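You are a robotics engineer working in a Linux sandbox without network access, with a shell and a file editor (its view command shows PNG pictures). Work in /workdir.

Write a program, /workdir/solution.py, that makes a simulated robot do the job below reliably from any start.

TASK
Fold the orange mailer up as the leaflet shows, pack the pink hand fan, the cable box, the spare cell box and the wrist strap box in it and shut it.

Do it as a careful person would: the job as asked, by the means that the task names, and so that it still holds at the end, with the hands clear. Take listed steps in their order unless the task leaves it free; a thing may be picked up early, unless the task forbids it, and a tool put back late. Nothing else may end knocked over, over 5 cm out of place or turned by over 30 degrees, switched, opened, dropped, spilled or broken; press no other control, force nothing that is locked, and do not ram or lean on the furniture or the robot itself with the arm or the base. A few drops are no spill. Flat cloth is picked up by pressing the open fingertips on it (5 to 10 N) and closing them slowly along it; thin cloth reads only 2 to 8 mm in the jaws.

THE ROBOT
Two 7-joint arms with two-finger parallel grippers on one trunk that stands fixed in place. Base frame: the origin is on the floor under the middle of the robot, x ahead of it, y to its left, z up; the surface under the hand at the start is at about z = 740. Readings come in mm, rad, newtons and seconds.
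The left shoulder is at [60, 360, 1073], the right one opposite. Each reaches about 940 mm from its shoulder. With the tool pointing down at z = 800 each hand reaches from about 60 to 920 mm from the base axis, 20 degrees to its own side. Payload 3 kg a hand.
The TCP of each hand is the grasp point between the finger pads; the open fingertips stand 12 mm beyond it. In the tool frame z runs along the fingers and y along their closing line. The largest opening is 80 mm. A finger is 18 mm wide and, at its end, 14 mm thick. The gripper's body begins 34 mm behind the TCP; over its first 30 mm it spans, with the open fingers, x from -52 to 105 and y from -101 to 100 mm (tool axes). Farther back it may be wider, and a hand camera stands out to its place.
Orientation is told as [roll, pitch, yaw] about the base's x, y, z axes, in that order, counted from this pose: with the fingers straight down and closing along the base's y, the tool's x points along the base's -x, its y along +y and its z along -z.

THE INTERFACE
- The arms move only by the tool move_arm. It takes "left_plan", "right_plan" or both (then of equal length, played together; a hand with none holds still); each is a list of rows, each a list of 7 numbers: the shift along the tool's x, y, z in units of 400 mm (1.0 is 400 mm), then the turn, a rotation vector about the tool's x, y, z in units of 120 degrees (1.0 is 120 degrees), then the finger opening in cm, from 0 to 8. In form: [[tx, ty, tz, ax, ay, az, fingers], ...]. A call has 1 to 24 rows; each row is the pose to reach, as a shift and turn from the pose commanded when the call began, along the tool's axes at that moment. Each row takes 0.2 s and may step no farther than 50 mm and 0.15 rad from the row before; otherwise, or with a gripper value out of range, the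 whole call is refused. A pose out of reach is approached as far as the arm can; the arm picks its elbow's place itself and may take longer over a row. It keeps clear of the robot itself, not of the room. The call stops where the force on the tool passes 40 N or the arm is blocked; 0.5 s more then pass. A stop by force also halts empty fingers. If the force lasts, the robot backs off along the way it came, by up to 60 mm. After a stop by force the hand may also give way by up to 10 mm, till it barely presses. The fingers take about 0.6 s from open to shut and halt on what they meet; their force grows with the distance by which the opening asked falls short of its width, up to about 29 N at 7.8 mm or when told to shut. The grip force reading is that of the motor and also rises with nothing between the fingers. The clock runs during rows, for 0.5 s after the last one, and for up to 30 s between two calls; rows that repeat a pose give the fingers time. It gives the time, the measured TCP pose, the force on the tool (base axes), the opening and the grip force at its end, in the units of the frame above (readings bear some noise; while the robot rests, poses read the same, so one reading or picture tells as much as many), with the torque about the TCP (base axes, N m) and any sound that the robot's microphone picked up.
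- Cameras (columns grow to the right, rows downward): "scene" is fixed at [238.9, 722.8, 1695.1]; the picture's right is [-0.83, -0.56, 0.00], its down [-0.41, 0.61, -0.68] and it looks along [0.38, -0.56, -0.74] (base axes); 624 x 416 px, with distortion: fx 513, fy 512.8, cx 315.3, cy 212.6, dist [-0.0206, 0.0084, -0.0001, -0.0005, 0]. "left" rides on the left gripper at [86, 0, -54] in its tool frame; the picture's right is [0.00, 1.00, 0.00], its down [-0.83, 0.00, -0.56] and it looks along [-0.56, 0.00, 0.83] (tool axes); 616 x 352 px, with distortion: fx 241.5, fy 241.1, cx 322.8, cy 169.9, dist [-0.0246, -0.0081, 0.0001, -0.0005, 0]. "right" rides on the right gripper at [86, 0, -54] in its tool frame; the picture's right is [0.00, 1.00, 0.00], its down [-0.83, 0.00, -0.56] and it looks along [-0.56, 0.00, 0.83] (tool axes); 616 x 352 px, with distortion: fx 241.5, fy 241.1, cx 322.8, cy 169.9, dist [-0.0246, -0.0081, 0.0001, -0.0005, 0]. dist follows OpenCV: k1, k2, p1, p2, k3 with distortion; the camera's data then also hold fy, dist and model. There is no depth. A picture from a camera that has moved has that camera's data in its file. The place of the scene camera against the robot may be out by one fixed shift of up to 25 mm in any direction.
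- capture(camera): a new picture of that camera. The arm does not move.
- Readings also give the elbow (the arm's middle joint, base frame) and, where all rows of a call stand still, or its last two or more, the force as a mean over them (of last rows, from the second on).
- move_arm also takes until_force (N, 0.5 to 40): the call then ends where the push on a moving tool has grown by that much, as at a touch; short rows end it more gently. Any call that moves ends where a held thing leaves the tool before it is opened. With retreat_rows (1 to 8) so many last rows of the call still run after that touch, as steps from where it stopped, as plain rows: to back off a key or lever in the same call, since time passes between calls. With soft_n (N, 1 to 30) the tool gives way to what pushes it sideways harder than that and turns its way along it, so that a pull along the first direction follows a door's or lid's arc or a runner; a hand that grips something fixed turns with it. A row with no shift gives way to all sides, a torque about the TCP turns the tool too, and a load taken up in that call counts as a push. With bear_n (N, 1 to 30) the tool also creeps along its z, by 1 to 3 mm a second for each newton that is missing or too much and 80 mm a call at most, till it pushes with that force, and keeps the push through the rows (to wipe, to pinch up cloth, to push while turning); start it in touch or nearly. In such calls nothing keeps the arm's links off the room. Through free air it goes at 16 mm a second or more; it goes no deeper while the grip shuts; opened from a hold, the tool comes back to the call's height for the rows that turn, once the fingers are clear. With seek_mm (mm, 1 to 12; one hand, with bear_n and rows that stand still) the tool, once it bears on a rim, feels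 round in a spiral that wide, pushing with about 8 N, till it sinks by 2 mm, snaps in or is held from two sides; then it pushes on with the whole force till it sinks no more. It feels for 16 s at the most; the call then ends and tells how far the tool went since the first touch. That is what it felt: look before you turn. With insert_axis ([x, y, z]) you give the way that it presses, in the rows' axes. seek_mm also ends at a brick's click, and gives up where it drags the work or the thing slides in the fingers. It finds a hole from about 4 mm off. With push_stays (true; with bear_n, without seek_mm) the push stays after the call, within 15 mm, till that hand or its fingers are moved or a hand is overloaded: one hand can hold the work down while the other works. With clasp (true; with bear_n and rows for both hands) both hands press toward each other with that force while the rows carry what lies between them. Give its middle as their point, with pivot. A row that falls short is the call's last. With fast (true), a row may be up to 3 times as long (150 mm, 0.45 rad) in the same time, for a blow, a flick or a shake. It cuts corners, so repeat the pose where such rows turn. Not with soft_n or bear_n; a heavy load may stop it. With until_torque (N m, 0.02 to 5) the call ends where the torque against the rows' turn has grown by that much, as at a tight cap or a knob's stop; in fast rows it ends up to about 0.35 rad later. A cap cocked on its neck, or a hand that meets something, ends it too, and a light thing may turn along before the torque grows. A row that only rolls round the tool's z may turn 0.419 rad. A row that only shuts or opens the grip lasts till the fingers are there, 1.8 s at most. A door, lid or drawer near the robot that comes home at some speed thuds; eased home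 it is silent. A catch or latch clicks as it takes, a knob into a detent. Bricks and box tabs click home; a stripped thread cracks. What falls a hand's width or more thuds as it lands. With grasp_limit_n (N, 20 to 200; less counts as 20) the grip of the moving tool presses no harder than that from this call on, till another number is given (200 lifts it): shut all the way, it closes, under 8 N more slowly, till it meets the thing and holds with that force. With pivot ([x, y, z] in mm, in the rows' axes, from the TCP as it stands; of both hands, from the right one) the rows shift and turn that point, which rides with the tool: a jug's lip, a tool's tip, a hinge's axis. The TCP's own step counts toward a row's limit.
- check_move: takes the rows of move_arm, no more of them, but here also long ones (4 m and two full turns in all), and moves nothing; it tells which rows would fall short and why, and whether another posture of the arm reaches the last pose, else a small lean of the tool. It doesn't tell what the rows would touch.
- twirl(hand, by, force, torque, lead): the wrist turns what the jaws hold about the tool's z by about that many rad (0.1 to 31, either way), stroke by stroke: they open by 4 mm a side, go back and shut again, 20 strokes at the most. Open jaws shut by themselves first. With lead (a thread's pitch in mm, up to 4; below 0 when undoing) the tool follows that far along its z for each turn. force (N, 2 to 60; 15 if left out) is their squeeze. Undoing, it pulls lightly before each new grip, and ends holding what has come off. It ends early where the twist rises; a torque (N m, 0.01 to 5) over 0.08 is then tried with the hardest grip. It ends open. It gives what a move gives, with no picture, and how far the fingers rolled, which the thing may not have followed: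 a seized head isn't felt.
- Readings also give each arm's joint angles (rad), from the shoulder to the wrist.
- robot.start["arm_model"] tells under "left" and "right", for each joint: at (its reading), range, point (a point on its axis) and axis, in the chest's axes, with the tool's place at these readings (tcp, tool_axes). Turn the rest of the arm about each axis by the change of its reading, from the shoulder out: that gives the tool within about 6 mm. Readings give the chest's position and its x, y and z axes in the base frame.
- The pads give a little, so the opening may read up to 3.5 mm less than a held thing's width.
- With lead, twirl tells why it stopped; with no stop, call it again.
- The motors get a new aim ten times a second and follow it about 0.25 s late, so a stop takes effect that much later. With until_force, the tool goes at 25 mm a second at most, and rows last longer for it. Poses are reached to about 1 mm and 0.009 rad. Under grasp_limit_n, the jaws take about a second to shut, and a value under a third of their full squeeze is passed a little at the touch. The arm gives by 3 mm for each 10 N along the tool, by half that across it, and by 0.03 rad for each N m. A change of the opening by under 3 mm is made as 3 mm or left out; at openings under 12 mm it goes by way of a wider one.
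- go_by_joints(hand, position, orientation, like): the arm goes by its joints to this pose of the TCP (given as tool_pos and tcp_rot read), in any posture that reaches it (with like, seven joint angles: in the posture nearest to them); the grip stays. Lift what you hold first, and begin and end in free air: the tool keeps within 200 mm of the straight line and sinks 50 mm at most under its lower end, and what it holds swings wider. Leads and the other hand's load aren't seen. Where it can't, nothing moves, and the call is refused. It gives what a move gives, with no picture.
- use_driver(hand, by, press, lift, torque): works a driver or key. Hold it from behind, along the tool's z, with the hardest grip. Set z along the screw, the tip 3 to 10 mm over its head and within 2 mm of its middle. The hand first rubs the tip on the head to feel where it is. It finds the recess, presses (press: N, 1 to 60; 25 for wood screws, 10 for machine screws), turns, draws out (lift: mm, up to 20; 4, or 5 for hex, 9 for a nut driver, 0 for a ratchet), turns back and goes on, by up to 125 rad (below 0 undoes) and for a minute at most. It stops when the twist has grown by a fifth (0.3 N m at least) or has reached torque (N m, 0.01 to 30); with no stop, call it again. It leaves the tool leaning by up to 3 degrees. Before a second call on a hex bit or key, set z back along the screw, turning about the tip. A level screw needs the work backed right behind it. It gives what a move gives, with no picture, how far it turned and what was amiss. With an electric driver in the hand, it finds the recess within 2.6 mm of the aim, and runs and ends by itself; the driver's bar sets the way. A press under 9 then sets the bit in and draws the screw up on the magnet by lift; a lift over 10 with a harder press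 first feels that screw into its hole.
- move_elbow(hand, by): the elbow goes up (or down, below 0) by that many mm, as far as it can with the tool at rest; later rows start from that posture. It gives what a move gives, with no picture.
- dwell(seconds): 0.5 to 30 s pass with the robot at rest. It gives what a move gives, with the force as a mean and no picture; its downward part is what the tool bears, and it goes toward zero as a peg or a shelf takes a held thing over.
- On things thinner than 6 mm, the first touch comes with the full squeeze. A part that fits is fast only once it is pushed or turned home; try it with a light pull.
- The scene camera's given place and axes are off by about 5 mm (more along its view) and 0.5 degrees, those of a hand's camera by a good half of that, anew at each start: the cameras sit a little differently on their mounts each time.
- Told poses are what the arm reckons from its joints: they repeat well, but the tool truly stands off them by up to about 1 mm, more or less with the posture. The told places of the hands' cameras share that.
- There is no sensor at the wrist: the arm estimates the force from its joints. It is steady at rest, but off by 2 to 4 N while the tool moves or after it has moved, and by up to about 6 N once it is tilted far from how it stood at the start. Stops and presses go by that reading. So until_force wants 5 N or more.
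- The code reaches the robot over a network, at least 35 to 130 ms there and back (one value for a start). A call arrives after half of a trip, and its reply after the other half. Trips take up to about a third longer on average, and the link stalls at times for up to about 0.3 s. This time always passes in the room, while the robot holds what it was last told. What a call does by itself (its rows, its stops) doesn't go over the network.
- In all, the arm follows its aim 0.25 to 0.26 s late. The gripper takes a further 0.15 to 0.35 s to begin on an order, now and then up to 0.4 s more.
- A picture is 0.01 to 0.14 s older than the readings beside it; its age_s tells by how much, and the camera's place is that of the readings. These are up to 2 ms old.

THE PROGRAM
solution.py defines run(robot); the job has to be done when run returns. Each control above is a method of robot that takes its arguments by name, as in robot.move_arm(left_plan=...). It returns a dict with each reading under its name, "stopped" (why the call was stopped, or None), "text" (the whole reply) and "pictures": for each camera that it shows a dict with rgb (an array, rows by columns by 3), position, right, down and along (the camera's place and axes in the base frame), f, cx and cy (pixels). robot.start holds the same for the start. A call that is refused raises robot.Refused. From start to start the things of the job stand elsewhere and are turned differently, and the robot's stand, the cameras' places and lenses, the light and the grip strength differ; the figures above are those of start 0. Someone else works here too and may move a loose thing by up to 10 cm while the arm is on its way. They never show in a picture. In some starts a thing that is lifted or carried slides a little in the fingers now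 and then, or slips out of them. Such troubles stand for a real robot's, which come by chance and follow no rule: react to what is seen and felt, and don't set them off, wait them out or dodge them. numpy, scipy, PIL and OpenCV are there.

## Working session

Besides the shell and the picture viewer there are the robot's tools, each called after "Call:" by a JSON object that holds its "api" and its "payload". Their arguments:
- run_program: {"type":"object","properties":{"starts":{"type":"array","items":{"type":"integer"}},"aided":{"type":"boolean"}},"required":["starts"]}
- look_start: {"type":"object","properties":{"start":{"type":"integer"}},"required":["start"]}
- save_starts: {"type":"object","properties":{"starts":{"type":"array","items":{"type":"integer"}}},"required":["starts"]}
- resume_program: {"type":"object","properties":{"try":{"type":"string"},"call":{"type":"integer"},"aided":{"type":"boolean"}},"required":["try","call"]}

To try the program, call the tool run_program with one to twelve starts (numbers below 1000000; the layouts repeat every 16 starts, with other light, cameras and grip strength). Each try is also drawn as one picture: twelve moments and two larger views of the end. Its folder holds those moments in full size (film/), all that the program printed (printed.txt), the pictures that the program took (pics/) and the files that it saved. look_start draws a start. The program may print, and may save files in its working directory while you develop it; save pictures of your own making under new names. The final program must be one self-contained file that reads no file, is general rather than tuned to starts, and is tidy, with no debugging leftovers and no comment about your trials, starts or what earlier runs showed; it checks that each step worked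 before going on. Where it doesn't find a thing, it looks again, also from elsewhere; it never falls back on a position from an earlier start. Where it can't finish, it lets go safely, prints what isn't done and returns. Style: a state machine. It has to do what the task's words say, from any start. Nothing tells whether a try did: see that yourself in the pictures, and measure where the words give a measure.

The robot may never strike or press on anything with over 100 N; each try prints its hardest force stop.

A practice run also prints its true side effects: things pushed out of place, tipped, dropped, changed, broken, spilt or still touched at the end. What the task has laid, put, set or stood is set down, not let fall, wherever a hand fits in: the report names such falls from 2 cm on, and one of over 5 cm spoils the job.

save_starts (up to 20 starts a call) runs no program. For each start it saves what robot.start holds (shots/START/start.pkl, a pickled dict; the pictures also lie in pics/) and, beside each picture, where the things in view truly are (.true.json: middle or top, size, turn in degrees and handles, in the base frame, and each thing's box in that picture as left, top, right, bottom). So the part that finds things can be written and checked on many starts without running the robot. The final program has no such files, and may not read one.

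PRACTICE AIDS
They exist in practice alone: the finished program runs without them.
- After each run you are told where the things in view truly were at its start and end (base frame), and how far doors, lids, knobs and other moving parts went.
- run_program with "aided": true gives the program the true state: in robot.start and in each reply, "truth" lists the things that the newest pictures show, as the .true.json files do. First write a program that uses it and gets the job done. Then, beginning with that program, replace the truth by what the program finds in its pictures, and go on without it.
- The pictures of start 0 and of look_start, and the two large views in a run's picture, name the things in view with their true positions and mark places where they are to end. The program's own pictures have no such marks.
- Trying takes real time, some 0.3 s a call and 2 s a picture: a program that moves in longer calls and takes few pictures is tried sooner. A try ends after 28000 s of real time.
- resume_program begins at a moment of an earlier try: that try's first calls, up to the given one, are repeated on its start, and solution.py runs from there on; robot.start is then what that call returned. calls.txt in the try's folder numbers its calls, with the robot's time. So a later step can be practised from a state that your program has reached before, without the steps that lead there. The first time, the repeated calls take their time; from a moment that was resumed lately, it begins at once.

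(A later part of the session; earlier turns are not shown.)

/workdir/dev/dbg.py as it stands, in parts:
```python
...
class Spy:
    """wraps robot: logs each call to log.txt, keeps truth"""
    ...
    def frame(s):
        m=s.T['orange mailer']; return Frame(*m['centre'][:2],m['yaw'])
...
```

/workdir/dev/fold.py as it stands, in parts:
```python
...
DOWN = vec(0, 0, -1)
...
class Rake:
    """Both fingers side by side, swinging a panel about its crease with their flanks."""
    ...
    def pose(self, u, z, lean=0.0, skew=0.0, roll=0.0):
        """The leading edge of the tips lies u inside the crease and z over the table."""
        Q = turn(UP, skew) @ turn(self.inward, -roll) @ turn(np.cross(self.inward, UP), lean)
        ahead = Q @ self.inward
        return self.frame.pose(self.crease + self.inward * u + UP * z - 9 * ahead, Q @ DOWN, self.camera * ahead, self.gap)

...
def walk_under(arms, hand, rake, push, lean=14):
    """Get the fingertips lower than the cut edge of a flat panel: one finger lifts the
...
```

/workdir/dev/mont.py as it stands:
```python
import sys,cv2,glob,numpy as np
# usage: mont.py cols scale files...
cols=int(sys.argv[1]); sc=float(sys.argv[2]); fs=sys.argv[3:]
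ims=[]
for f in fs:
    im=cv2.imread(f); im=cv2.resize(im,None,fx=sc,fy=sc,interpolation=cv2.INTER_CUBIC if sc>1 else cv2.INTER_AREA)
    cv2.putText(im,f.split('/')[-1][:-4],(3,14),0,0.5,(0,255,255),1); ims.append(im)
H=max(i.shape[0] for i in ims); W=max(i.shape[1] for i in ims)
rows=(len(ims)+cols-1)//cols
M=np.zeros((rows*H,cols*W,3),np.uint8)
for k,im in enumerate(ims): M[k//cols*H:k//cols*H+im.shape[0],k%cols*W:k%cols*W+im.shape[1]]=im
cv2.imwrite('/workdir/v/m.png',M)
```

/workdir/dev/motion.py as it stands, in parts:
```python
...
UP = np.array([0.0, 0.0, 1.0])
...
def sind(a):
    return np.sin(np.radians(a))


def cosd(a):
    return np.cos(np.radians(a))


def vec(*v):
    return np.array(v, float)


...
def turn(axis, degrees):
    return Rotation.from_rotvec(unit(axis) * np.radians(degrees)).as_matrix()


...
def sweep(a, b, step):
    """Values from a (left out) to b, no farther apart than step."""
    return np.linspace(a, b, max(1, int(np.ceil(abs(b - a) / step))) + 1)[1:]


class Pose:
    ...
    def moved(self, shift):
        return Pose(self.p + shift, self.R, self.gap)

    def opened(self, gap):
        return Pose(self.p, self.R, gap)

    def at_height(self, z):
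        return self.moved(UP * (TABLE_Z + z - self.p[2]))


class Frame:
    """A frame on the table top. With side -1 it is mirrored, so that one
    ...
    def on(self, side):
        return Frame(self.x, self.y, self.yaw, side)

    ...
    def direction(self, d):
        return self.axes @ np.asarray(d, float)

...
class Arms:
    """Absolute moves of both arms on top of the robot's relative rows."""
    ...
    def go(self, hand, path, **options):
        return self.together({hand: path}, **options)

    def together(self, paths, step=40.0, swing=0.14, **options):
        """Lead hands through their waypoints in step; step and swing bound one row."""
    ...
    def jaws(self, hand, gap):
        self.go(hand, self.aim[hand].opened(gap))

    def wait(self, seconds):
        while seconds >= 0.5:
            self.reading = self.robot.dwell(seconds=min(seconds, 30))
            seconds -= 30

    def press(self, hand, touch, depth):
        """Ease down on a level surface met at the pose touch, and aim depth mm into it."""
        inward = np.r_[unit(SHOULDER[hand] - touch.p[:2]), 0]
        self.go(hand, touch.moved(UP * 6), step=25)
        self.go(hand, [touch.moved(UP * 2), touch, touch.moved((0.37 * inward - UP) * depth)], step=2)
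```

View /workdir/runs/027_start1/film.png

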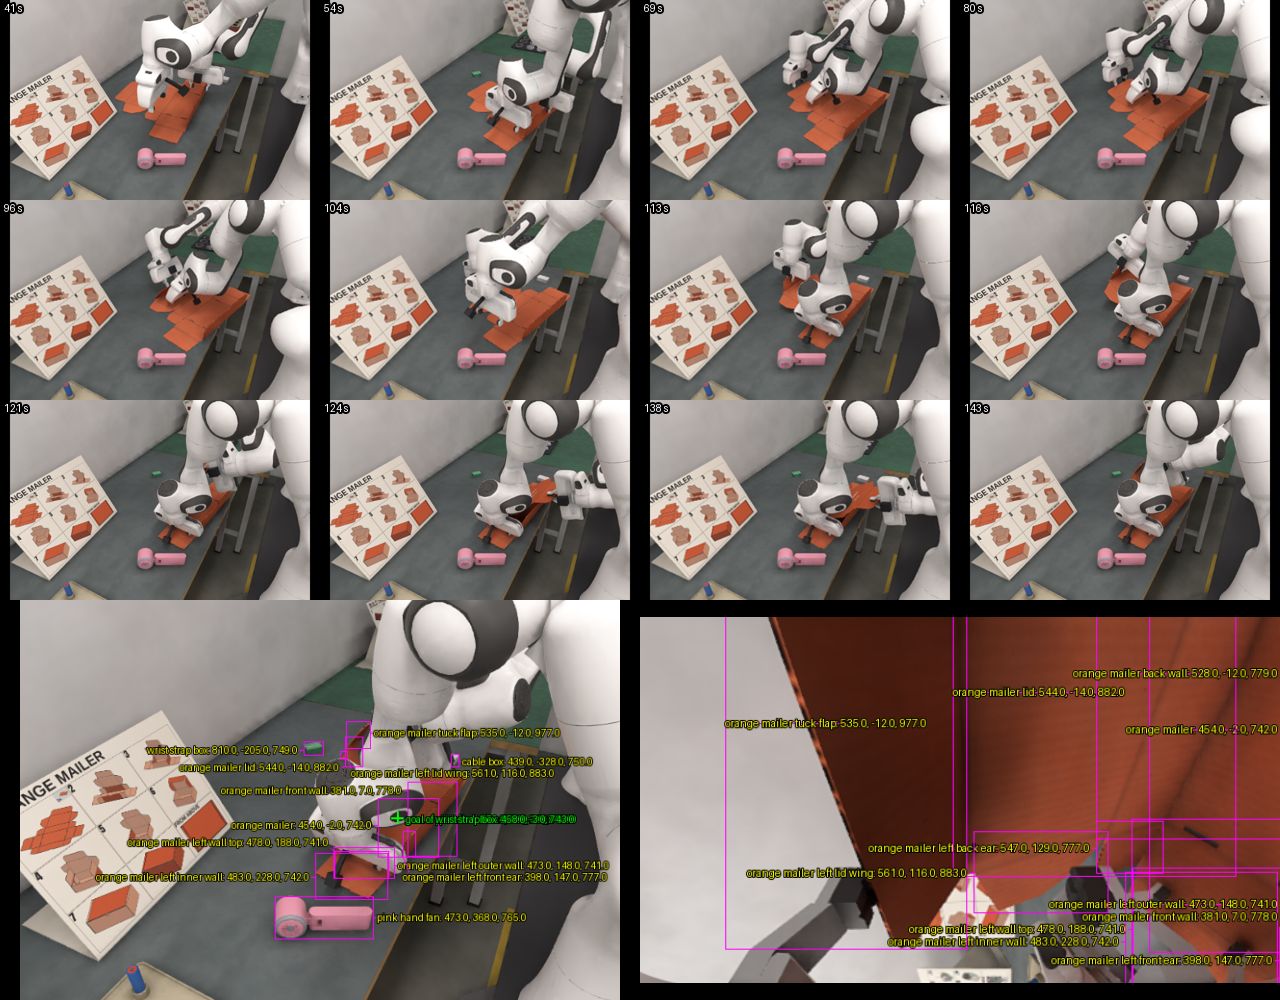

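```bash
cd /workdir
cat > solution.py <<'E'
import sys
sys.path.insert(0,'/workdir/dev')
from dbg import *
from fold import *
def ready(F,X=300,z=170): return F.pose((X,-40,z),DOWN,(0,-1,0),0)
def ears(spy,arms,F):
    w,h=F.worker,F.helper
    hold=F.pose((-50,-40,3+9*sind(10)),(0,-sind(10),-cosd(10)),(0,-1,0),80)
    arms.go(h,[hold.moved(UP*100)]); arms.press(h,hold,12)
    def poke(X,Y,z=38): return F.pose((X,Y,z),(-sind(70),0,-cosd(70)),UP,0)
    arms.go(w,[poke(240,-100,120)])
    for s,Yh,d in ((-1,73,36),(1,75,48)):
        spy.tag='ear'
        arms.go(w,[poke(195,s*(Yh+28)),poke(163,s*(Yh+28))],step=30)
        arc=[poke(114.5+48*cosd(e),s*(Yh+14-48*sind(e))) for e in sweep(0,90,15)]
        arms.go(w,[poke(163,s*(Yh+15))]+arc,step=8)
        arms.go(w,[poke(110,s*(Yh-d)),poke(95,s*(Yh-d)),poke(82,s*(Yh-35))],step=6)
        arms.wait(3)
        arms.go(w,[poke(150,s*(Yh-35)),poke(195,s*(Yh-35))],step=20)
        spy.capture(camera=w)
    arms.together({w:[poke(240,0,120),ready(F)],h:[hold.moved(UP*100),ready(F.on(-F.side))]})
def side(spy,arms,F,hold=True):
    w,h=F.worker,F.helper
    K=Rake(F,(113.2,0),(-1,0),155,camera=1)
    arms.go(w,K.pose(-165,40))
    spy.tag='side'
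    off=walk_under(arms,w,K,9)
    def at(a): return K.at(a,np.interp(a,[4,15],[14,25]),np.interp(a,[4,30],[6,22]),np.interp(a,[4,20],[5,6])).moved(off)
    for a0,a1 in ((4,15),(15,40),(40,80),(80,115)): arms.go(w,[at(a) for a in sweep(a0,a1,3 if a1<50 else 6)])
    arms.go(w,[at(a) for a in sweep(115,35,10)])
    spy.capture(camera='scene')
def run(robot):
    spy=Spy(robot); arms=Arms(spy); spy.dwell(seconds=.5); F=spy.frame()
    try:
        a=arms.aim['right']
        arms.together({'right':[a.moved(-a.R[:,2]*70),ready(F,250,250),ready(F)],'left':[arms.aim['left'].moved(UP*40+F.direction((-30,0,0))),ready(F.on(-1))]})
        ears(spy,arms,F)
        spy.capture(camera='scene');F=spy.frame()
        ears(spy,arms,F.on(-1))
        spy.capture(camera='scene');F=spy.frame()
        hold=F.pose((-200,0,3),DOWN,(-1,0,0),80)
        arms.go('left',[hold.moved(UP*60)]); arms.press('left',hold,10)
        side(spy,arms,F)
    except StepFailed as e: print(e)
E
```

```text
(no output)
```

Call:
{"api": "resume_program", "payload": {"try": "027_start1", "call": 68, "aided": true}}

```text
start 1: the program ran to its end; ended at 153 s after 4 calls; force stops 1, the hardest at 99 N; side effects: sample box is still touched; picture: runs/028_start1/film.png
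truly, at the start (base frame, mm): orange mailer middle [543.0, -7.0, 741.0], turned -86.0 degrees; pink hand fan middle [473.0, 368.0, 765.0], turned 31.0 degrees; orange mailer inside top [547.0, -7.0, 743.0], turned -86.0 degrees; cable box middle [439.0, -328.0, 750.0], turned -8.0 degrees; spare cell box middle [602.0, -362.0, 752.0], turned 18.0 degrees; wrist strap box middle [810.0, -205.0, 749.0], turned 50.0 degrees; orange mailer left outer wall middle [534.0, 144.0, 741.0], turned to 0.0 degrees (shut 90.0, open 0.0); orange mailer left back ear middle [639.0, 141.0, 741.0], turned to 0.0 degrees (shut 90.0, open 0.0); orange mailer left wall top middle [531.0, 185.0, 741.0], turned to 0.0 degrees (shut 90.0, open 0.0); orange mailer left inner wall middle [529.0, 225.0, 741.0], turned to 0.0 degrees (shut 90.0, open 0.0); orange mailer left front ear middle [429.0, 128.0, 741.0], turned to -0.0 degrees (shut 90.0, open 0.0); orange mailer left lid wing middle [747.0, 136.0, 741.0], turned to 0.0 degrees (shut 90.0, open 0.0); orange mailer back wall middle [649.0, 0.0, 741.0], turned to -0.0 degrees (shut 90.0, open 0.0); orange mailer front wall middle [437.0, -13.0, 741.0], turned to 0.0 degrees (shut 90.0, open 0.0); orange mailer lid middle [754.0, 6.0, 741.0], turned to -0.0 degrees (shut 90.0, open 0.0); orange mailer right inner wall middle [557.0, -239.0, 741.0], turned to 0.0 degrees (shut 90.0, open 0.0)
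truly, at the end (base frame, mm): orange mailer middle [453.0, -1.0, 741.0], turned -97.0 degrees; pink hand fan middle [473.0, 368.0, 765.0], turned 31.0 degrees; orange mailer inside top [457.0, -1.0, 743.0], turned -97.0 degrees; cable box middle [439.0, -328.0, 750.0], turned -8.0 degrees; spare cell box middle [602.0, -362.0, 752.0], turned 18.0 degrees; wrist strap box middle [810.0, -205.0, 749.0], turned 50.0 degrees; orange mailer front wall middle [380.0, 9.0, 778.0], turned to 82.8 degrees (shut 90.0, open 0.0); orange mailer left front ear middle [398.0, 149.0, 777.0], turned to -0.9 degrees (shut 90.0, open 0.0); orange mailer left outer wall middle [472.0, 149.0, 742.0], turned to 0.0 degrees (shut 90.0, open 0.0); orange mailer back wall middle [528.0, -10.0, 779.0], turned to 80.3 degrees (shut 90.0, open 0.0); orange mailer left wall top middle [477.0, 190.0, 742.0], turned to 0.0 degrees (shut 90.0, open 0.0); orange mailer left back ear middle [546.0, 130.0, 777.0], turned to -1.1 degrees (shut 90.0, open 0.0); orange mailer lid middle [544.0, -12.0, 882.0], turned to 1.3 degrees (shut 90.0, open 0.0); orange mailer left inner wall middle [482.0, 230.0, 742.0], turned to 0.1 degrees (shut 90.0, open 0.0); orange mailer right front ear middle [362.0, -132.0, 777.0], turned to -0.9 degrees (shut 90.0, open 0.0); orange mailer right inner wall middle [424.0, -231.0, 742.0], turned to 0.1 degrees (shut 90.0, open 0.0)
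truly, parts that move: orange mailer left outer wall turns from 90 (shut) to 0 (open) degrees: 0 at the start, -1.5 to 0.1 on the way, 0 at the end; orange mailer left back ear turns from 90 (shut) to 0 (open) degrees: 0 at the start, -7 to 0.1 on the way, -1.1 at the end; orange mailer left wall top turns from 90 (shut) to 0 (open) degrees: 0 at the start, -0.1 to 1.4 on the way, 0 at the end; orange mailer left inner wall turns from 90 (shut) to 0 (open) degrees: 0 at the start, 0 to 0.2 on the way, 0.1 at the end; orange mailer left front ear turns from 90 (shut) to 0 (open) degrees: -0 at the start, -0.9 to -0 on the way, -0.9 at the end; orange mailer left lid wing turns from 90 (shut) to 0 (open) degrees: 0 at the start, -0.5 to 0.1 on the way, -0.5 at the end; orange mailer back wall turns from 90 (shut) to 0 (open) degrees: -0 at the start, -0.1 to 139.4 on the way, 80.3 at the end; orange mailer front wall turns from 90 (shut) to 0 (open) degrees: 0 at the start, 0 to 90.1 on the way, 82.8 at the end
stopped in row 4 (left hand): the force on the tool passed its limit at 99 N (the readings are from after the stop); the commanded pose is now the measured one
```

```bash
cd /workdir; dev/l
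```

```text
runs/028_start1
0  l[-185.8,-0.4,17.0]F[4,5,29]g60 r[-36.5,40.5,233.7]F[-2,-1,-3]g80 M[454,-2,741]-97t0 B=80 F=83 Lbe=-1 lid=1 tuck=42 !taken
1  l[-185.8,-0.4,17.0]F[4,5,29]g60 r[-36.6,40.4,233.8]F[-2,-1,-3]g80 
2  l[-300.0,-43.0,170.6]F[-1,1,0]g0 r[300.0,-40.9,181.8]F[0,1,0]g0 M[453,-1,741]-97t0 
3  l[-49.8,-40.1,105.7]F[-1,0,1]g80 
4  l[-49.1,-39.8,16.6]F[-1,0,3]g80  !stops so far: 1,the hardest at 99 N  !stopped in row 4 (left hand): the force on the tool passed its limit at 99 N (the readings are from after the stop); the commanded pose is now the mea
```

```bash
cd /workdir
python3 - <<'E'
s=open('solution.py').read()
a=s.index("        a=arms.aim['right']"); b=s.index("        ears(spy,arms,F)\n")
s=s[:a]+s[b:]
open('solution.py','w').write(s)
E
tail -5 runs/028_start1/calls.txt
```

```text
68 143.3 s capture
69 144.5 s dwell
70 149.0 s move_arm
71 151.1 s move_arm
72 152.8 s move_arm
```

Call:
{"api": "resume_program", "payload": {"try": "028_start1", "call": 70, "aided": true}}

```text
start 1: the program ran to its end; ended at 195 s after 21 calls; force stops 1, the hardest at 78 N; side effects: sample box right front ear is still touched; picture: runs/029_start1/film.png
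truly, at the start (base frame, mm): orange mailer middle [543.0, -7.0, 741.0], turned -86.0 degrees; pink hand fan middle [473.0, 368.0, 765.0], turned 31.0 degrees; orange mailer inside top [547.0, -7.0, 743.0], turned -86.0 degrees; cable box middle [439.0, -328.0, 750.0], turned -8.0 degrees; spare cell box middle [602.0, -362.0, 752.0], turned 18.0 degrees; wrist strap box middle [810.0, -205.0, 749.0], turned 50.0 degrees; orange mailer left outer wall middle [534.0, 144.0, 741.0], turned to 0.0 degrees (shut 90.0, open 0.0); orange mailer left back ear middle [639.0, 141.0, 741.0], turned to 0.0 degrees (shut 90.0, open 0.0); orange mailer left wall top middle [531.0, 185.0, 741.0], turned to 0.0 degrees (shut 90.0, open 0.0); orange mailer left inner wall middle [529.0, 225.0, 741.0], turned to 0.0 degrees (shut 90.0, open 0.0); orange mailer left front ear middle [429.0, 128.0, 741.0], turned to -0.0 degrees (shut 90.0, open 0.0); orange mailer left lid wing middle [747.0, 136.0, 741.0], turned to 0.0 degrees (shut 90.0, open 0.0); orange mailer back wall middle [649.0, 0.0, 741.0], turned to -0.0 degrees (shut 90.0, open 0.0); orange mailer front wall middle [437.0, -13.0, 741.0], turned to 0.0 degrees (shut 90.0, open 0.0); orange mailer lid middle [754.0, 6.0, 741.0], turned to -0.0 degrees (shut 90.0, open 0.0); orange mailer right inner wall middle [557.0, -239.0, 741.0], turned to 0.0 degrees (shut 90.0, open 0.0)
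truly, at the end (base frame, mm): orange mailer middle [453.0, 0.0, 741.0], turned -97.0 degrees; pink hand fan middle [473.0, 368.0, 765.0], turned 31.0 degrees; orange mailer inside top [457.0, -1.0, 743.0], turned -97.0 degrees; cable box middle [439.0, -328.0, 750.0], turned -8.0 degrees; wrist strap box middle [810.0, -205.0, 749.0], turned 50.0 degrees; orange mailer front wall middle [376.0, 9.0, 778.0], turned to 77.0 degrees (shut 90.0, open 0.0); orange mailer right front ear middle [392.0, -109.0, 784.0], turned to 79.3 degrees (shut 90.0, open 0.0); orange mailer right back ear middle [490.0, -120.0, 786.0], turned to 82.1 degrees (shut 90.0, open 0.0); orange mailer right outer wall middle [434.0, -150.0, 742.0], turned to 0.2 degrees (shut 90.0, open 0.0); orange mailer back wall middle [534.0, -11.0, 777.0], turned to 70.3 degrees (shut 90.0, open 0.0); orange mailer right wall top middle [429.0, -191.0, 742.0], turned to 0.2 degrees (shut 90.0, open 0.0); orange mailer lid middle [569.0, -15.0, 876.0], turned to 0.3 degrees (shut 90.0, open 0.0); orange mailer right inner wall middle [424.0, -231.0, 742.0], turned to 0.1 degrees (shut 90.0, open 0.0); orange mailer left front ear middle [394.0, 150.0, 777.0], turned to -0.8 degrees (shut 90.0, open 0.0); orange mailer left inner wall middle [482.0, 230.0, 742.0], turned to 0.1 degrees (shut 90.0, open 0.0); orange mailer right lid wing middle [552.0, -145.0, 877.0], turned to 0.2 degrees (shut 90.0, open 0.0)
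truly, parts that move: orange mailer left outer wall turns from 90 (shut) to 0 (open) degrees: 0 at the start, 0 to 0 on the way, 0 at the end; orange mailer left back ear turns from 90 (shut) to 0 (open) degrees: 0 at the start, -1.1 to 0 on the way, -1.1 at the end; orange mailer left wall top turns from 90 (shut) to 0 (open) degrees: 0 at the start, 0 to 0.4 on the way, 0 at the end; orange mailer left inner wall turns from 90 (shut) to 0 (open) degrees: 0 at the start, 0 to 0.1 on the way, 0.1 at the end; orange mailer left front ear turns from 90 (shut) to 0 (open) degrees: -0 at the start, -0.9 to -0 on the way, -0.8 at the end; orange mailer left lid wing turns from 90 (shut) to 0 (open) degrees: 0 at the start, -0.5 to 0 on the way, -0.5 at the end; orange mailer back wall turns from 90 (shut) to 0 (open) degrees: -0 at the start, -0 to 83.9 on the way, 70.3 at the end; orange mailer front wall turns from 90 (shut) to 0 (open) degrees: 0 at the start, 0 to 87.4 on the way, 77 at the end
stopped in row 4 (right hand): the force on the tool passed its limit at 78 N (the readings are from after the stop); the commanded pose is now the measured one
```

```bash
cd /workdir; dev/l
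```

```text
runs/029_start1
0  l[-300.1,-42.9,170.6]F[-1,1,0]g0 r[300.1,-41.2,181.6]F[0,1,0]g0 M[453,-1,741]-97t0 Lbe=-1
1  l[-300.0,-42.8,170.5]F[-1,1,0]g0 r[299.7,-40.9,182.1]F[0,2,0]g0 
2  l[-49.3,-38.7,116.2]F[-1,1,0]g80 B=80 F=83 lid=1 tuck=42
3  l[-49.6,-38.2,23.0]F[-1,1,1]g80 
4  l[-49.6,-38.0,16.1]F[-2,2,27]g80 
5  r[250.8,-99.8,123.9]F[0,0,-1]g0  rJ4=3.04
6 ear r[174.3,-100.8,41.2]F[-1,1,0]g0 Rbe=-1 LOW8:block
7  r[126.3,-38.3,41.8]F[0,0,-2]g0 F=87 Rfe=89 LOW8:block
8  r[93.6,-36.5,42.3]F[1,0,-1]g0 F=82 Rfe=142 LOW8:block
9  l[-49.6,-38.0,16.1]F[-2,1,27]g80 r[93.8,-36.5,42.3]F[0,0,-1]g0 
10  r[206.2,-37.3,42.5]F[-1,0,-1]g0 F=76 Rfe=80 LOW9:block
12 ear r[174.5,103.5,42.3]F[0,1,-1]g0  LOW9:block
13  r[126.5,42.2,42.2]F[1,-1,-2]g0 B=84 Rbe=89 LOW9:block
14  r[93.5,40.9,42.3]F[1,-1,-2]g0 B=78 Rbe=144 Rfe=81 LOW9:block
15  l[-49.6,-38.1,16.1]F[-1,1,27]g80 r[93.6,40.9,42.2]F[0,-1,-2]g0 lid=0
16  r[206.5,40.1,42.4]F[-2,2,-2]g0 B=70 Rbe=82 Rfe=80 LOW9:block
18  l[-299.2,-39.7,181.6]F[-1,1,-1]g0 r[301.2,-38.5,181.7]F[-1,0,1]g0 M[453,0,741]-97t0  rJ4=2.92
20  r[49.9,-37.3,115.4]F[1,0,0]g80 
21  r[50.2,-36.2,41.7]F[0,-1,3]g80 F=77 Rfe=79 !stops so far: 1,the hardest at 78 N  !stopped in row 4 (right hand): the force on the tool passed its limit at 78 N (the readings are from after the stop); the commanded pose is now the me
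```

```bash
cd /workdir
cp solution.py dev/exp_ears.py
cat > solution.py <<'E'
import sys
sys.path.insert(0,'/workdir/dev')
from dbg import *
from fold import *
def run(robot):
    spy=Spy(robot); arms=Arms(spy); spy.capture(camera='scene'); F=spy.frame(); w='right'
    arms.aim[w].gap=0
    def poke(X,Y,z=38): return F.pose((X,Y,z),(-sind(70),0,-cosd(70)),UP,0)
    s,Yh,d=1,75,48
    try:
        arc=[poke(114.5+48*cosd(e),s*(Yh+14-48*sind(e))) for e in sweep(0,90,15)]
        arms.go(w,[poke(163,s*(Yh+15))]+arc[:3],step=8)
        arms.go(w,arc[3:],step=8)
        for p in [poke(110,s*(Yh-d)),poke(95,s*(Yh-d)),poke(82,s*(Yh-35))]: arms.go(w,p,step=6)
        for X in (88,94,100,106,112,120,135): arms.go(w,poke(X,s*(Yh-35)),step=20)
        arms.go(w,poke(195,s*(Yh-35)),step=20)
        arms.wait(10)
        spy.capture(camera='scene')
    except StepFailed as e: print(e)
E
```

```text
(no output)
```

Call:
{"api": "resume_program", "payload": {"try": "029_start1", "call": 82, "aided": true}}

```text
start 1: the program ran to its end; ended at 202 s after 16 calls; force stops 0; side effects: sample box is still touched; picture: runs/030_start1/film.png
truly, at the start (base frame, mm): orange mailer middle [543.0, -7.0, 741.0], turned -86.0 degrees; pink hand fan middle [473.0, 368.0, 765.0], turned 31.0 degrees; orange mailer inside top [547.0, -7.0, 743.0], turned -86.0 degrees; cable box middle [439.0, -328.0, 750.0], turned -8.0 degrees; spare cell box middle [602.0, -362.0, 752.0], turned 18.0 degrees; wrist strap box middle [810.0, -205.0, 749.0], turned 50.0 degrees; orange mailer left outer wall middle [534.0, 144.0, 741.0], turned to 0.0 degrees (shut 90.0, open 0.0); orange mailer left back ear middle [639.0, 141.0, 741.0], turned to 0.0 degrees (shut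 90.0, open 0.0); orange mailer left wall top middle [531.0, 185.0, 741.0], turned to 0.0 degrees (shut 90.0, open 0.0); orange mailer left inner wall middle [529.0, 225.0, 741.0], turned to 0.0 degrees (shut 90.0, open 0.0); orange mailer left front ear middle [429.0, 128.0, 741.0], turned to -0.0 degrees (shut 90.0, open 0.0); orange mailer left lid wing middle [747.0, 136.0, 741.0], turned to 0.0 degrees (shut 90.0, open 0.0); orange mailer back wall middle [649.0, 0.0, 741.0], turned to -0.0 degrees (shut 90.0, open 0.0); orange mailer front wall middle [437.0, -13.0, 741.0], turned to 0.0 degrees (shut 90.0, open 0.0); orange mailer lid middle [754.0, 6.0, 741.0], turned to -0.0 degrees (shut 90.0, open 0.0); orange mailer right inner wall middle [557.0, -239.0, 741.0], turned to 0.0 degrees (shut 90.0, open 0.0)
truly, at the end (base frame, mm): orange mailer middle [453.0, -1.0, 741.0], turned -97.0 degrees; pink hand fan middle [473.0, 368.0, 765.0], turned 31.0 degrees; orange mailer inside top [457.0, -1.0, 743.0], turned -97.0 degrees; cable box middle [439.0, -328.0, 750.0], turned -8.0 degrees; wrist strap box middle [810.0, -205.0, 749.0], turned 50.0 degrees; orange mailer right wall top middle [429.0, -191.0, 742.0], turned to 0.2 degrees (shut 90.0, open 0.0); orange mailer right inner wall middle [424.0, -231.0, 742.0], turned to 0.1 degrees (shut 90.0, open 0.0); orange mailer front wall middle [376.0, 9.0, 778.0], turned to 75.8 degrees (shut 90.0, open 0.0); orange mailer right outer wall middle [434.0, -150.0, 741.0], turned to -0.0 degrees (shut 90.0, open 0.0); orange mailer right back ear middle [494.0, -125.0, 787.0], turned to 73.8 degrees (shut 90.0, open 0.0); orange mailer left front ear middle [393.0, 149.0, 776.0], turned to -0.8 degrees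 (shut 90.0, open 0.0); orange mailer left outer wall middle [472.0, 149.0, 741.0], turned to 0.0 degrees (shut 90.0, open 0.0); orange mailer right front ear middle [391.0, -109.0, 784.0], turned to 80.4 degrees (shut 90.0, open 0.0); orange mailer back wall middle [537.0, -11.0, 776.0], turned to 66.3 degrees (shut 90.0, open 0.0); orange mailer right lid wing middle [562.0, -146.0, 873.0], turned to 0.2 degrees (shut 90.0, open 0.0); orange mailer left wall top middle [477.0, 190.0, 742.0], turned to 0.0 degrees (shut 90.0, open 0.0)
truly, parts that move: orange mailer left outer wall turns from 90 (shut) to 0 (open) degrees: 0 at the start, 0 to 0 on the way, 0 at the end; orange mailer left back ear turns from 90 (shut) to 0 (open) degrees: 0 at the start, -1.1 to 0 on the way, -1.1 at the end; orange mailer left wall top turns from 90 (shut) to 0 (open) degrees: 0 at the start, 0 to 0.4 on the way, 0 at the end; orange mailer left inner wall turns from 90 (shut) to 0 (open) degrees: 0 at the start, 0 to 0.1 on the way, 0.1 at the end; orange mailer left front ear turns from 90 (shut) to 0 (open) degrees: -0 at the start, -0.9 to -0 on the way, -0.8 at the end; orange mailer left lid wing turns from 90 (shut) to 0 (open) degrees: 0 at the start, -0.5 to 0 on the way, -0.5 at the end; orange mailer back wall turns from 90 (shut) to 0 (open) degrees: -0 at the start, -0 to 85.6 on the way, 66.3 at the end; orange mailer front wall turns from 90 (shut) to 0 (open) degrees: 0 at the start, 0 to 87.4 on the way, 75.8 at the end
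```

```bash
cd /workdir; dev/l
```

```text
runs/030_start1
0  l[-49.8,-37.8,16.1]F[-1,2,27]g80 r[174.4,103.3,42.3]F[0,1,-1]g0 M[453,-1,741]-97t0 B=80 F=76 Lbe=-1 Rbe=-1
1  cap Rfe=80
2  r[159.7,55.4,42.2]F[1,1,0]g0 B=86 Rbe=42 LOW9:block
3  r[126.2,40.9,41.9]F[2,1,-1]g0 B=83 Rbe=90 LOW9:block
4  r[122.2,27.2,42.2]F[1,1,-2]g0 Rbe=96 LOW8:block
5  r[107.0,27.0,41.8]F[2,0,-2]g0 B=84 Rbe=120 LOW9:block
6  r[93.7,40.6,41.9]F[0,-1,-1]g0 B=78 Rbe=144 LOW8:block
7  r[99.5,40.1,41.6]F[0,-1,0]g0 B=73 Rbe=134 LOW8:block
8  r[105.9,40.2,41.8]F[-1,1,-1]g0 B=69 Rbe=124 LOW8:block
9  r[111.4,40.2,41.6]F[-1,0,0]g0 B=68 Rbe=115 LOW8:block
10  r[117.3,40.5,41.2]F[0,1,-1]g0 B=66 Rbe=105 LOW8:block
11  r[123.4,40.4,41.4]F[-1,1,-1]g0 Rbe=94 LOW8:block
12  r[131.2,40.1,41.8]F[-1,0,-1]g0 Rbe=84 LOW8:block
13  r[146.2,40.3,41.6]F[-2,1,-2]g0 Rbe=74 LOW8:block
14  r[206.2,40.6,42.1]F[-1,-2,0]g0  LOW8:block
15  l[-49.7,-37.9,16.1]F[-1,1,27]g80 r[206.2,40.4,42.2]F[-1,-1,-1]g0 
```

```bash
cd /workdir
cat > dev/steps.py <<'E'
from dbg import *
from fold import *
def ready(F,X=300,z=170,g=0): return F.pose((X,-20,z),DOWN,(0,-1,0),g)
def front(spy,arms,F):
    hold=F.pose((-15,42,3+9*sind(32)),(0,-sind(32),-cosd(32)),(0,-1,0),80)
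    K=Rake(F,(5,-69),(0,1),75); h='right'
    arms.together({'left':hold.moved(UP*40),'right':K.pose(-85,40,skew=3)})
    arms.press('left',hold,12)
    off=walk_under(arms,h,K,13,8)
    def at(a): return K.at(a,np.interp(a,[10,40,80,140],[8,18,30,40]),np.interp(a,[10,40],[5,13]),np.interp(a,[10,30],[6,3])).moved(off)
    arms.go(h,[at(a) for a in sweep(10,40,4)]+[at(a) for a in sweep(40,148,8)])
    arms.wait(12)
    arms.go(h,[at(a) for a in sweep(148,70,10)])
    spy.tag='handle';F=spy.frame()
    def grip(F,g): return F.pose((0,-69,48),DOWN,(1,0,0),g)
    arms.together({'left':[hold.moved(UP*100),ready(F.on(-1))],'right':[at(70).moved(UP*60),grip(F,50).moved(UP*60)]})
    arms.go(h,grip(F,50),step=20); arms.jaws(h,0)
    G=Frame(400,0,-105)
    arms.go(h,grip(G,0),step=12,swing=0.06)
    spy.capture(camera='scene');F=spy.frame()
    pin=F.pose((-200,0,3),DOWN,(-1,0,0),80)
    arms.go('left',pin.moved(UP*50)); arms.press('left',pin,6)
    arms.jaws(h,40)
    arms.together({h:arms.aim[h].at_height(120),'left':pin.moved(UP*100)})
def tuck(spy,arms,F,G):
    h='right'
    hold=F.pose((-20,192,3+9*sind(22)),(0,sind(22),-cosd(22)),(0,-1,0),80)
    K=Rake(F,(20,278.7),(0,-1),66,camera=-1)
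    arms.together({h:[F.pose((120,300,120),DOWN,(1,0,0),50),K.pose(-76,40)],'left':[arms.aim['left'],hold.moved(UP*80)]})
    arms.press('left',hold,12)
    spy.tag='tuck'
    off=walk_under(arms,h,K,13,8)
    def at(a): return K.at(a,np.interp(a,[11,40,80,120],[8,14,25,32]),np.interp(a,[11,40],[5,12]),np.interp(a,[11,30],[6,3])).moved(off)
    arms.go(h,[at(a) for a in sweep(11,40,4)]+[at(a) for a in sweep(40,122,8)])
    arms.wait(3)
    arms.go(h,[at(a) for a in sweep(122,55,8)])
    spy.capture(camera='scene')
    F=spy.frame()
    def grip(F,chi,psi,g,X=-15):
        e=vec(0,cosd(psi),sind(psi))
        return F.pose(vec(X,69+209.4*cosd(chi),1.5+209.4*sind(chi))+39*e,-e,(1,0,0),g)
    arms.together({h:[at(55).moved(UP*60),grip(F,0,80,50).moved(UP*60)],'left':[hold.moved(UP*100),F.pose((-300,0,150),DOWN,(-1,0,0),80)]})
    arms.go(h,grip(F,0,80,50),step=20); arms.jaws(h,0)
    arms.go(h,[grip(F,0,95,0),grip(G,0,95,0)],step=12,swing=0.06)
    spy.capture(camera='scene');F=spy.frame()
    hold=F.pose((-181,0,3+9*sind(21)),(sind(21),0,-cosd(21)),(-1,0,0),60)
    arms.go('left',hold.moved(UP*50)); arms.press('left',hold,11)
    spy.tag='back'
    def sw(c): return grip(G,c,np.interp(c,[0,70,152],[95,150,160]),0)
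    arms.go(h,[sw(a) for a in sweep(0,153,5)])
    spy.capture(camera='scene')
    arms.wait(12)
    arms.go(h,[grip(G,c,np.interp(c,[88,153],[130,160]),0) for c in sweep(153,88,5)])
    arms.jaws(h,40)
    a=arms.aim['right']
    arms.together({'right':[a.moved(-a.R[:,2]*70),ready(F,250,300),ready(F)],'left':[arms.aim['left'].moved(UP*40+F.direction((-30,0,0))),ready(F.on(-1))]})
def clamp(F,X,g=5): return F.pose((X,-69,76.5-46),DOWN,(-1,0,0),g)
def ears(spy,arms,F):
    w,h=F.worker,F.helper
    hold=clamp(F,-25)
    arms.go(h,[hold.moved(UP*80).opened(50),hold.moved(UP*15).opened(50)]); arms.press(h,hold,10)
    def poke(s,X,out,gap,z=39):
        "outer finger's pad at |Y|=out"
        return F.pose((X,s*(out-gap/2),z),(-sind(68),0,-cosd(68)),(0,-0.13*(s>0),1),gap)
    for s in (-1,1):
        spy.tag='ear'
        if s<0: arms.go(w,[poke(s,230,100,0,100)])
        arms.go(w,[poke(s,195,100,0),poke(s,163,100,0)],step=30)
        arms.go(w,[poke(s,163,86,0),poke(s,160,74,0),poke(s,156,72,12),poke(s,149,72,22),poke(s,138,72,30),poke(s,126,74,36),poke(s,114,75,38),poke(s,104,74,36),poke(s,94,70.5,30),poke(s,83,70.5,24),poke(s,83,70.5,24)],step=6)
        arms.wait(3)
        arms.go(w,[poke(s,92,70.5,32),poke(s,102,70.5,40),poke(s,130,70.5,40)],step=6)
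        arms.go(w,poke(s,195,70.5,40))
        spy.capture(camera=w)
    arms.together({w:[poke(1,240,0,0,120),ready(F)],h:[hold.moved(UP*10),hold.moved(UP*10).opened(30),hold.moved(UP*80).opened(30),ready(F.on(-F.side))]})
def side(spy,arms,F,first):
    w,h=F.worker,F.helper
    hold=F.pose((-215,0,3),DOWN,(-1,0,0),80) if first else F.pose((-110,-25,78.2-46),DOWN,(0,-1,0),12)
    K=Rake(F,(113.2,0),(-1,0),155,camera=-1)
    arms.together({w:K.pose(-165,40),h:hold.moved(UP*70).opened(max(40,hold.gap))})
    arms.go(h,hold.moved(UP*20).opened(max(40,hold.gap)),step=20); arms.press(h,hold,9)
    spy.tag='side'
    off=walk_under(arms,w,K,7,10)
    def at(a): return K.at(a,np.interp(a,[4,15],[10,14]),np.interp(a,[4,20],[5,16]),np.interp(a,[4,20],[4,4])).moved(off)
    arms.go(w,[at(a) for a in sweep(4,24,2.5)])
    def hand(X,z,gap,roll=0,pitch=10,Y=0):
        "inner lower corner of the outer finger at X,z"
        Q=turn((1,0,0),pitch)@turn((0,1,0),roll)
        return F.pose(vec(X,Y,z)-Q@vec(gap/2,0,0),Q@DOWN,Q@vec(0,-1,0),gap)
    def edge(c): return 113.2+152*cosd(c),1.5+152*sind(c)
    arms.go(w,[at(a) for a in sweep(24,58,5)]); arms.wait(3)
    arms.go(w,[at(a) for a in sweep(58,15,8)]+[K.pose(-175,40)])
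    spy.capture(camera='scene')
    a0=spy.A['Rout' if F.side>0 else 'Lout']
    X,z=edge(a0)
    arms.go(w,[K.pose(-175,110),hand(X+25,110,80,14,0),hand(X+25,z-20,80,14,0)])
    def push(c): return hand(edge(c)[0]-np.interp(c,[20,80],[6,-1]),edge(c)[1]-20,np.interp(c,[30,70],[80,50]),np.interp(c,[20,80],[14,0]),np.interp(c,[20,80],[0,10]))
    for c0,c1 in ((a0-1,50),(50,75),(75,95)): arms.go(w,[push(c) for c in sweep(c0,c1,5)]); spy.capture(camera='scene')
    def face(d,l):
        g=90+d; return 113.2-6.6*sind(d/2)+l*cosd(g)+1.5*sind(g),76.7+6.6*cosd(d/2)+l*sind(g)-1.5*cosd(g)
    for d0,d1 in ((15,50),(50,92)): arms.go(w,[hand(*face(d,50),50) for d in sweep(d0,d1,8)])
    X,z=face(92,50)
    arms.go(w,hand(X,z,0))
    arms.go(w,[hand(X+g,z+g*0.04,g,-2.3) for g in sweep(0,72,12)])
    spy.capture(camera='scene')
    def roll(d):
        X,z=face(d,np.interp(d,[92,180],[50,42])); B=np.interp(d,[92,105,115],[130,128,115.5])
        return hand(B,max(z,37),B-X)
    for d0,d1 in ((92,105),(105,120),(120,150),(150,170)): arms.go(w,[roll(d) for d in sweep(d0,d1,3 if d1<110 else 5)])
    spy.capture(camera=w)
    arms.go(w,hand(110,37,0)); arms.wait(1)
    spy.capture(camera=w);spy.capture(camera='scene')
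    arms.jaws(w,40)
    arms.together({w:[arms.aim[w].moved(UP*70),ready(F)],h:[hold.moved(UP*10).opened(max(30,hold.gap)),hold.moved(UP*80).opened(max(30,hold.gap)),ready(F.on(-F.side))]})
def look(spy): spy.capture(camera='scene'); return spy.frame()
E
cat > solution.py <<'E'
import sys
sys.path.insert(0,'/workdir/dev')
from steps import *
def run(robot):
    spy=Spy(robot); arms=Arms(spy)
    try:
        front(spy,arms,look(spy))
        tuck(spy,arms,look(spy),Frame(505,10,-90))
        ears(spy,arms,look(spy))
        ears(spy,arms,look(spy).on(-1))
        side(spy,arms,look(spy),True)
        look(spy)
    except StepFailed as e: print(e)
E
python3 - <<'E'
s=open('/workdir/dev/motion.py').read()
s=s.replace("""        self.go(hand, touch.moved(UP * 6), step=25)
""","""        self.go(hand, touch.moved(UP * 6), step=14)
""")
open('/workdir/dev/motion.py','w').write(s)
E
```

```text
(no output)
```

Call:
{"api": "run_program", "payload": {"starts": [1], "aided": true}}

```text
start 1: the program ran to its end; ended at 82 s after 38 calls; force stops 0; side effects: sample box is still touched; sample box front is still touched; picture: runs/031_start1/film.png
truly, at the start (base frame, mm): orange mailer middle [543.0, -7.0, 741.0], turned -86.0 degrees; pink hand fan middle [473.0, 368.0, 765.0], turned 31.0 degrees; orange mailer inside top [547.0, -7.0, 743.0], turned -86.0 degrees; cable box middle [439.0, -328.0, 750.0], turned -8.0 degrees; spare cell box middle [602.0, -362.0, 752.0], turned 18.0 degrees; wrist strap box middle [810.0, -205.0, 749.0], turned 50.0 degrees; orange mailer left outer wall middle [534.0, 144.0, 741.0], turned to 0.0 degrees (shut 90.0, open 0.0); orange mailer left back ear middle [639.0, 141.0, 741.0], turned to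 0.0 degrees (shut 90.0, open 0.0); orange mailer left wall top middle [531.0, 185.0, 741.0], turned to 0.0 degrees (shut 90.0, open 0.0); orange mailer left inner wall middle [529.0, 225.0, 741.0], turned to 0.0 degrees (shut 90.0, open 0.0); orange mailer left front ear middle [429.0, 128.0, 741.0], turned to -0.0 degrees (shut 90.0, open 0.0); orange mailer left lid wing middle [747.0, 136.0, 741.0], turned to 0.0 degrees (shut 90.0, open 0.0); orange mailer back wall middle [649.0, 0.0, 741.0], turned to -0.0 degrees (shut 90.0, open 0.0); orange mailer front wall middle [437.0, -13.0, 741.0], turned to 0.0 degrees (shut 90.0, open 0.0); orange mailer lid middle [754.0, 6.0, 741.0], turned to -0.0 degrees (shut 90.0, open 0.0); orange mailer right inner wall middle [557.0, -239.0, 741.0], turned to 0.0 degrees (shut 90.0, open 0.0)
truly, at the end (base frame, mm): orange mailer middle [667.0, -180.0, 749.0], turned -108.0 degrees; pink hand fan middle [473.0, 368.0, 765.0], turned 31.0 degrees; orange mailer inside top [671.0, -181.0, 750.0], turned -108.0 degrees; spare cell box middle [601.0, -362.0, 752.0], turned 18.0 degrees; wrist strap box middle [1028.0, -340.0, 749.0], turned 76.0 degrees; orange mailer left front ear middle [639.0, -20.0, 775.0], turned to -6.2 degrees (shut 90.0, open 0.0); orange mailer left outer wall middle [713.0, -36.0, 741.0], turned to 3.6 degrees (shut 90.0, open 0.0); orange mailer left back ear middle [811.0, -77.0, 742.0], turned to 3.4 degrees (shut 90.0, open 0.0); orange mailer back wall middle [769.0, -212.0, 749.0], turned to 0.0 degrees (shut 90.0, open 0.0); orange mailer left wall top middle [726.0, 3.0, 742.0], turned to 1.1 degrees (shut 90.0, open 0.0); orange mailer front wall middle [599.0, -156.0, 786.0], turned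 to 84.8 degrees (shut 90.0, open 0.0); orange mailer left inner wall middle [738.0, 41.0, 743.0], turned to 1.1 degrees (shut 90.0, open 0.0); orange mailer left lid wing middle [909.0, -120.0, 742.0], turned to 2.5 degrees (shut 90.0, open 0.0); orange mailer lid middle [869.0, -244.0, 749.0], turned to 0.5 degrees (shut 90.0, open 0.0); orange mailer right back ear middle [725.0, -346.0, 757.0], turned to 0.1 degrees (shut 90.0, open 0.0); orange mailer right outer wall middle [622.0, -323.0, 763.0], turned to 7.6 degrees (shut 90.0, open 0.0)
truly, parts that move: orange mailer left outer wall turns from 90 (shut) to 0 (open) degrees: 0 at the start, -2.6 to 3.9 on the way, 3.6 at the end; orange mailer left back ear turns from 90 (shut) to 0 (open) degrees: 0 at the start, 0 to 3.7 on the way, 3.4 at the end; orange mailer left wall top turns from 90 (shut) to 0 (open) degrees: 0 at the start, 0 to 2.2 on the way, 1.1 at the end; orange mailer left inner wall turns from 90 (shut) to 0 (open) degrees: 0 at the start, 0 to 1.1 on the way, 1.1 at the end; orange mailer left front ear turns from 90 (shut) to 0 (open) degrees: -0 at the start, -17.6 to -0 on the way, -6.2 at the end; orange mailer left lid wing turns from 90 (shut) to 0 (open) degrees: 0 at the start, 0 to 2.8 on the way, 2.5 at the end; orange mailer back wall turns from 90 (shut) to 0 (open) degrees: -0 at the start, -0.6 to 1.1 on the way, 0 at the end; orange mailer front wall turns from 90 (shut) to 0 (open) degrees: 0 at the start, 0 to 142.9 on the way, 84.8 at the end
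the fingers found no edge to push on
```

```bash
cd /workdir; dev/l | tail -n +28
```

```text
29 tuck r[-87.3,52.3,19.4]F[-1,0,4]g50 M[690,-189,749]-104t4 Lbe=4 Lout=4
30  r[-87.5,52.4,18.1]F[2,-5,15]g51 M[690,-189,748]-104t3 
31  r[-87.4,51.3,19.5]F[-2,3,2]g50 M[681,-186,750]-105t4 F=84
32  r[-86.7,50.9,19.2]F[-2,5,3]g50 M[680,-185,749]-105t4 
33  r[-87.5,49.8,19.4]F[-2,5,5]g50 M[677,-184,749]-106t4 
34  r[-87.2,49.3,18.9]F[-1,5,5]g50 M[673,-182,749]-107t4 
35  r[-87.0,49.6,19.2]F[0,6,6]g50 M[671,-181,749]-107t4 
36  r[-86.3,49.7,18.9]F[-1,7,6]g50 M[669,-180,749]-107t4 
37  r[-87.1,46.6,18.8]F[-2,7,7]g50 M[668,-180,749]-108t4 F=84
38  r[-87.3,45.8,18.7]F[-1,7,8]g51 M[667,-180,749]-108t4 
```

```bash
cd /workdir; dev/l | sed -n 14,29p; ls runs/031_start1/film; python3 dev/mont.py 3 0.7 $(ls runs/031_start1/film/*|sed -n 6,11p)
```

```text
13  l[-15.6,47.4,17.6]F[1,4,22]g80 r[4.7,-33.9,45.8]F[-2,-5,7]g50 F=143 Lfe=-18 Rfe=-18
14  r[5.0,-105.6,68.7]F[-2,0,-2]g50 F=85 Lfe=-6 Rfe=-6 HH15:cam/block
15 handle l[-299.9,-19.2,182.1]F[1,1,-1]g0 r[0.5,-68.5,119.6]F[-1,0,0]g50 M[545,-7,741]-86t0 
16  r[0.2,-68.5,60.4]F[0,0,1]g50 
17  r[0.5,-69.2,60.1]F[0,2,1]g2 M[546,-7,741]-86t0 F=90
18  r[1.4,-68.5,60.3]F[0,1,0]g2 M[400,1,741]-105t0 
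20  l[-200.6,-0.5,65.0]F[-1,1,0]g80 M[400,0,741]-105t0 
21  l[-200.2,0.4,21.1]F[1,0,0]g80 M[400,1,741]-105t0 
22  l[-199.8,-0.0,15.2]F[0,1,14]g79 
23  r[1.7,-69.1,59.8]F[-1,-2,-1]g40 M[400,1,744]-105t0 F=106 Lout=-3 Ltop=2
24  l[-200.6,-16.6,115.2]F[0,1,0]g80 r[0.9,-85.5,119.3]F[0,1,-1]g40 M[416,-4,789]-105t10 B=1 F=82 Ltop=1
26  l[-129.9,-121.4,97.2]F[-1,1,-1]g80 r[-86.5,53.3,51.4]F[-1,1,0]g50 M[689,-189,754]-104t4 B=-0 F=85 Lbe=1 Lin=1 Lout=1 Lw=2
27  l[-130.1,-122.0,23.1]F[0,1,-1]g80 
28  l[-130.6,-122.2,14.7]F[0,3,16]g80  LOW9:cam
29 tuck r[-87.3,52.3,19.4]F[-1,0,4]g50 M[690,-189,749]-104t4 Lbe=4 Lout=4
30  r[-87.5,52.4,18.1]F[2,-5,15]g51 M[690,-189,748]-104t3 
00_0s.png
01_0s.png
02_12s.png
03_18s.png
04_36s.png
05_42s.png
06_48s.png
07_55s.png
08_63s.png
09_69s.png
10_79s.png
11_82s.png
```

View /workdir/v/m.png

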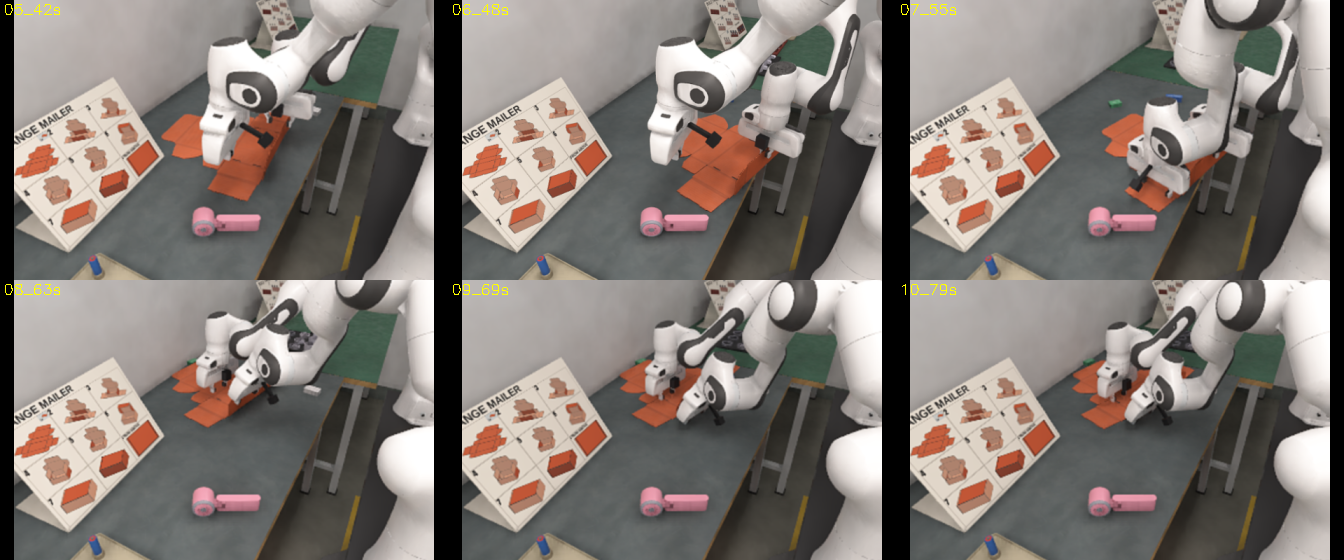

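```bash
cd /workdir; grep -h -B1 -A2 "held" runs/02[0-3]*/log.txt | cut -c1-330 | head -30; cat runs/02[0-3]*/printed.txt | cut -c1-400 | head
```

```text
9  r[40.2,-69.4,60.3]F[0,1,0]g3 M[551,-14,741]-85t0 
10  r[40.4,-69.2,60.2]F[1,1,1]g3 M[551,-6,741]-87t0  !stopped in row 2 (right hand): the held thing left the tool; the commanded pose is now the measured one
--
4  r[39.7,-69.9,60.0]F[-1,1,0]g3 M[546,-15,741]-84t0 F=89
5  r[35.9,-68.9,52.5]F[1,1,3]g3 M[547,-11,741]-86t0  !stopped in row 5 (right hand): the held thing left the tool; the commanded pose is now the measured one
6  r[35.9,-69.0,52.5]F[0,0,1]g50 F=84
7  r[39.9,-69.9,60.2]F[0,1,0]g50 
8  r[39.1,-68.8,60.1]F[0,-1,1]g2 M[546,-12,741]-86t0 F=90 !stopped in row 1 (right hand): the held thing left the tool; the commanded pose is now the measured one
9  r[38.9,-69.8,60.2]F[-2,-1,2]g2 M[547,-21,741]-85t0 
10  r[38.8,-68.2,60.1]F[12,-3,21]g2 M[548,-16,741]-86t0 
stopped in row 2 (right hand): the held thing left the tool; the commanded pose is now the measured one
stopped in row 2 (right hand): the force on the tool passed its limit at 45 N (the readings are from after the stop); the commanded pose is now the measured one
```

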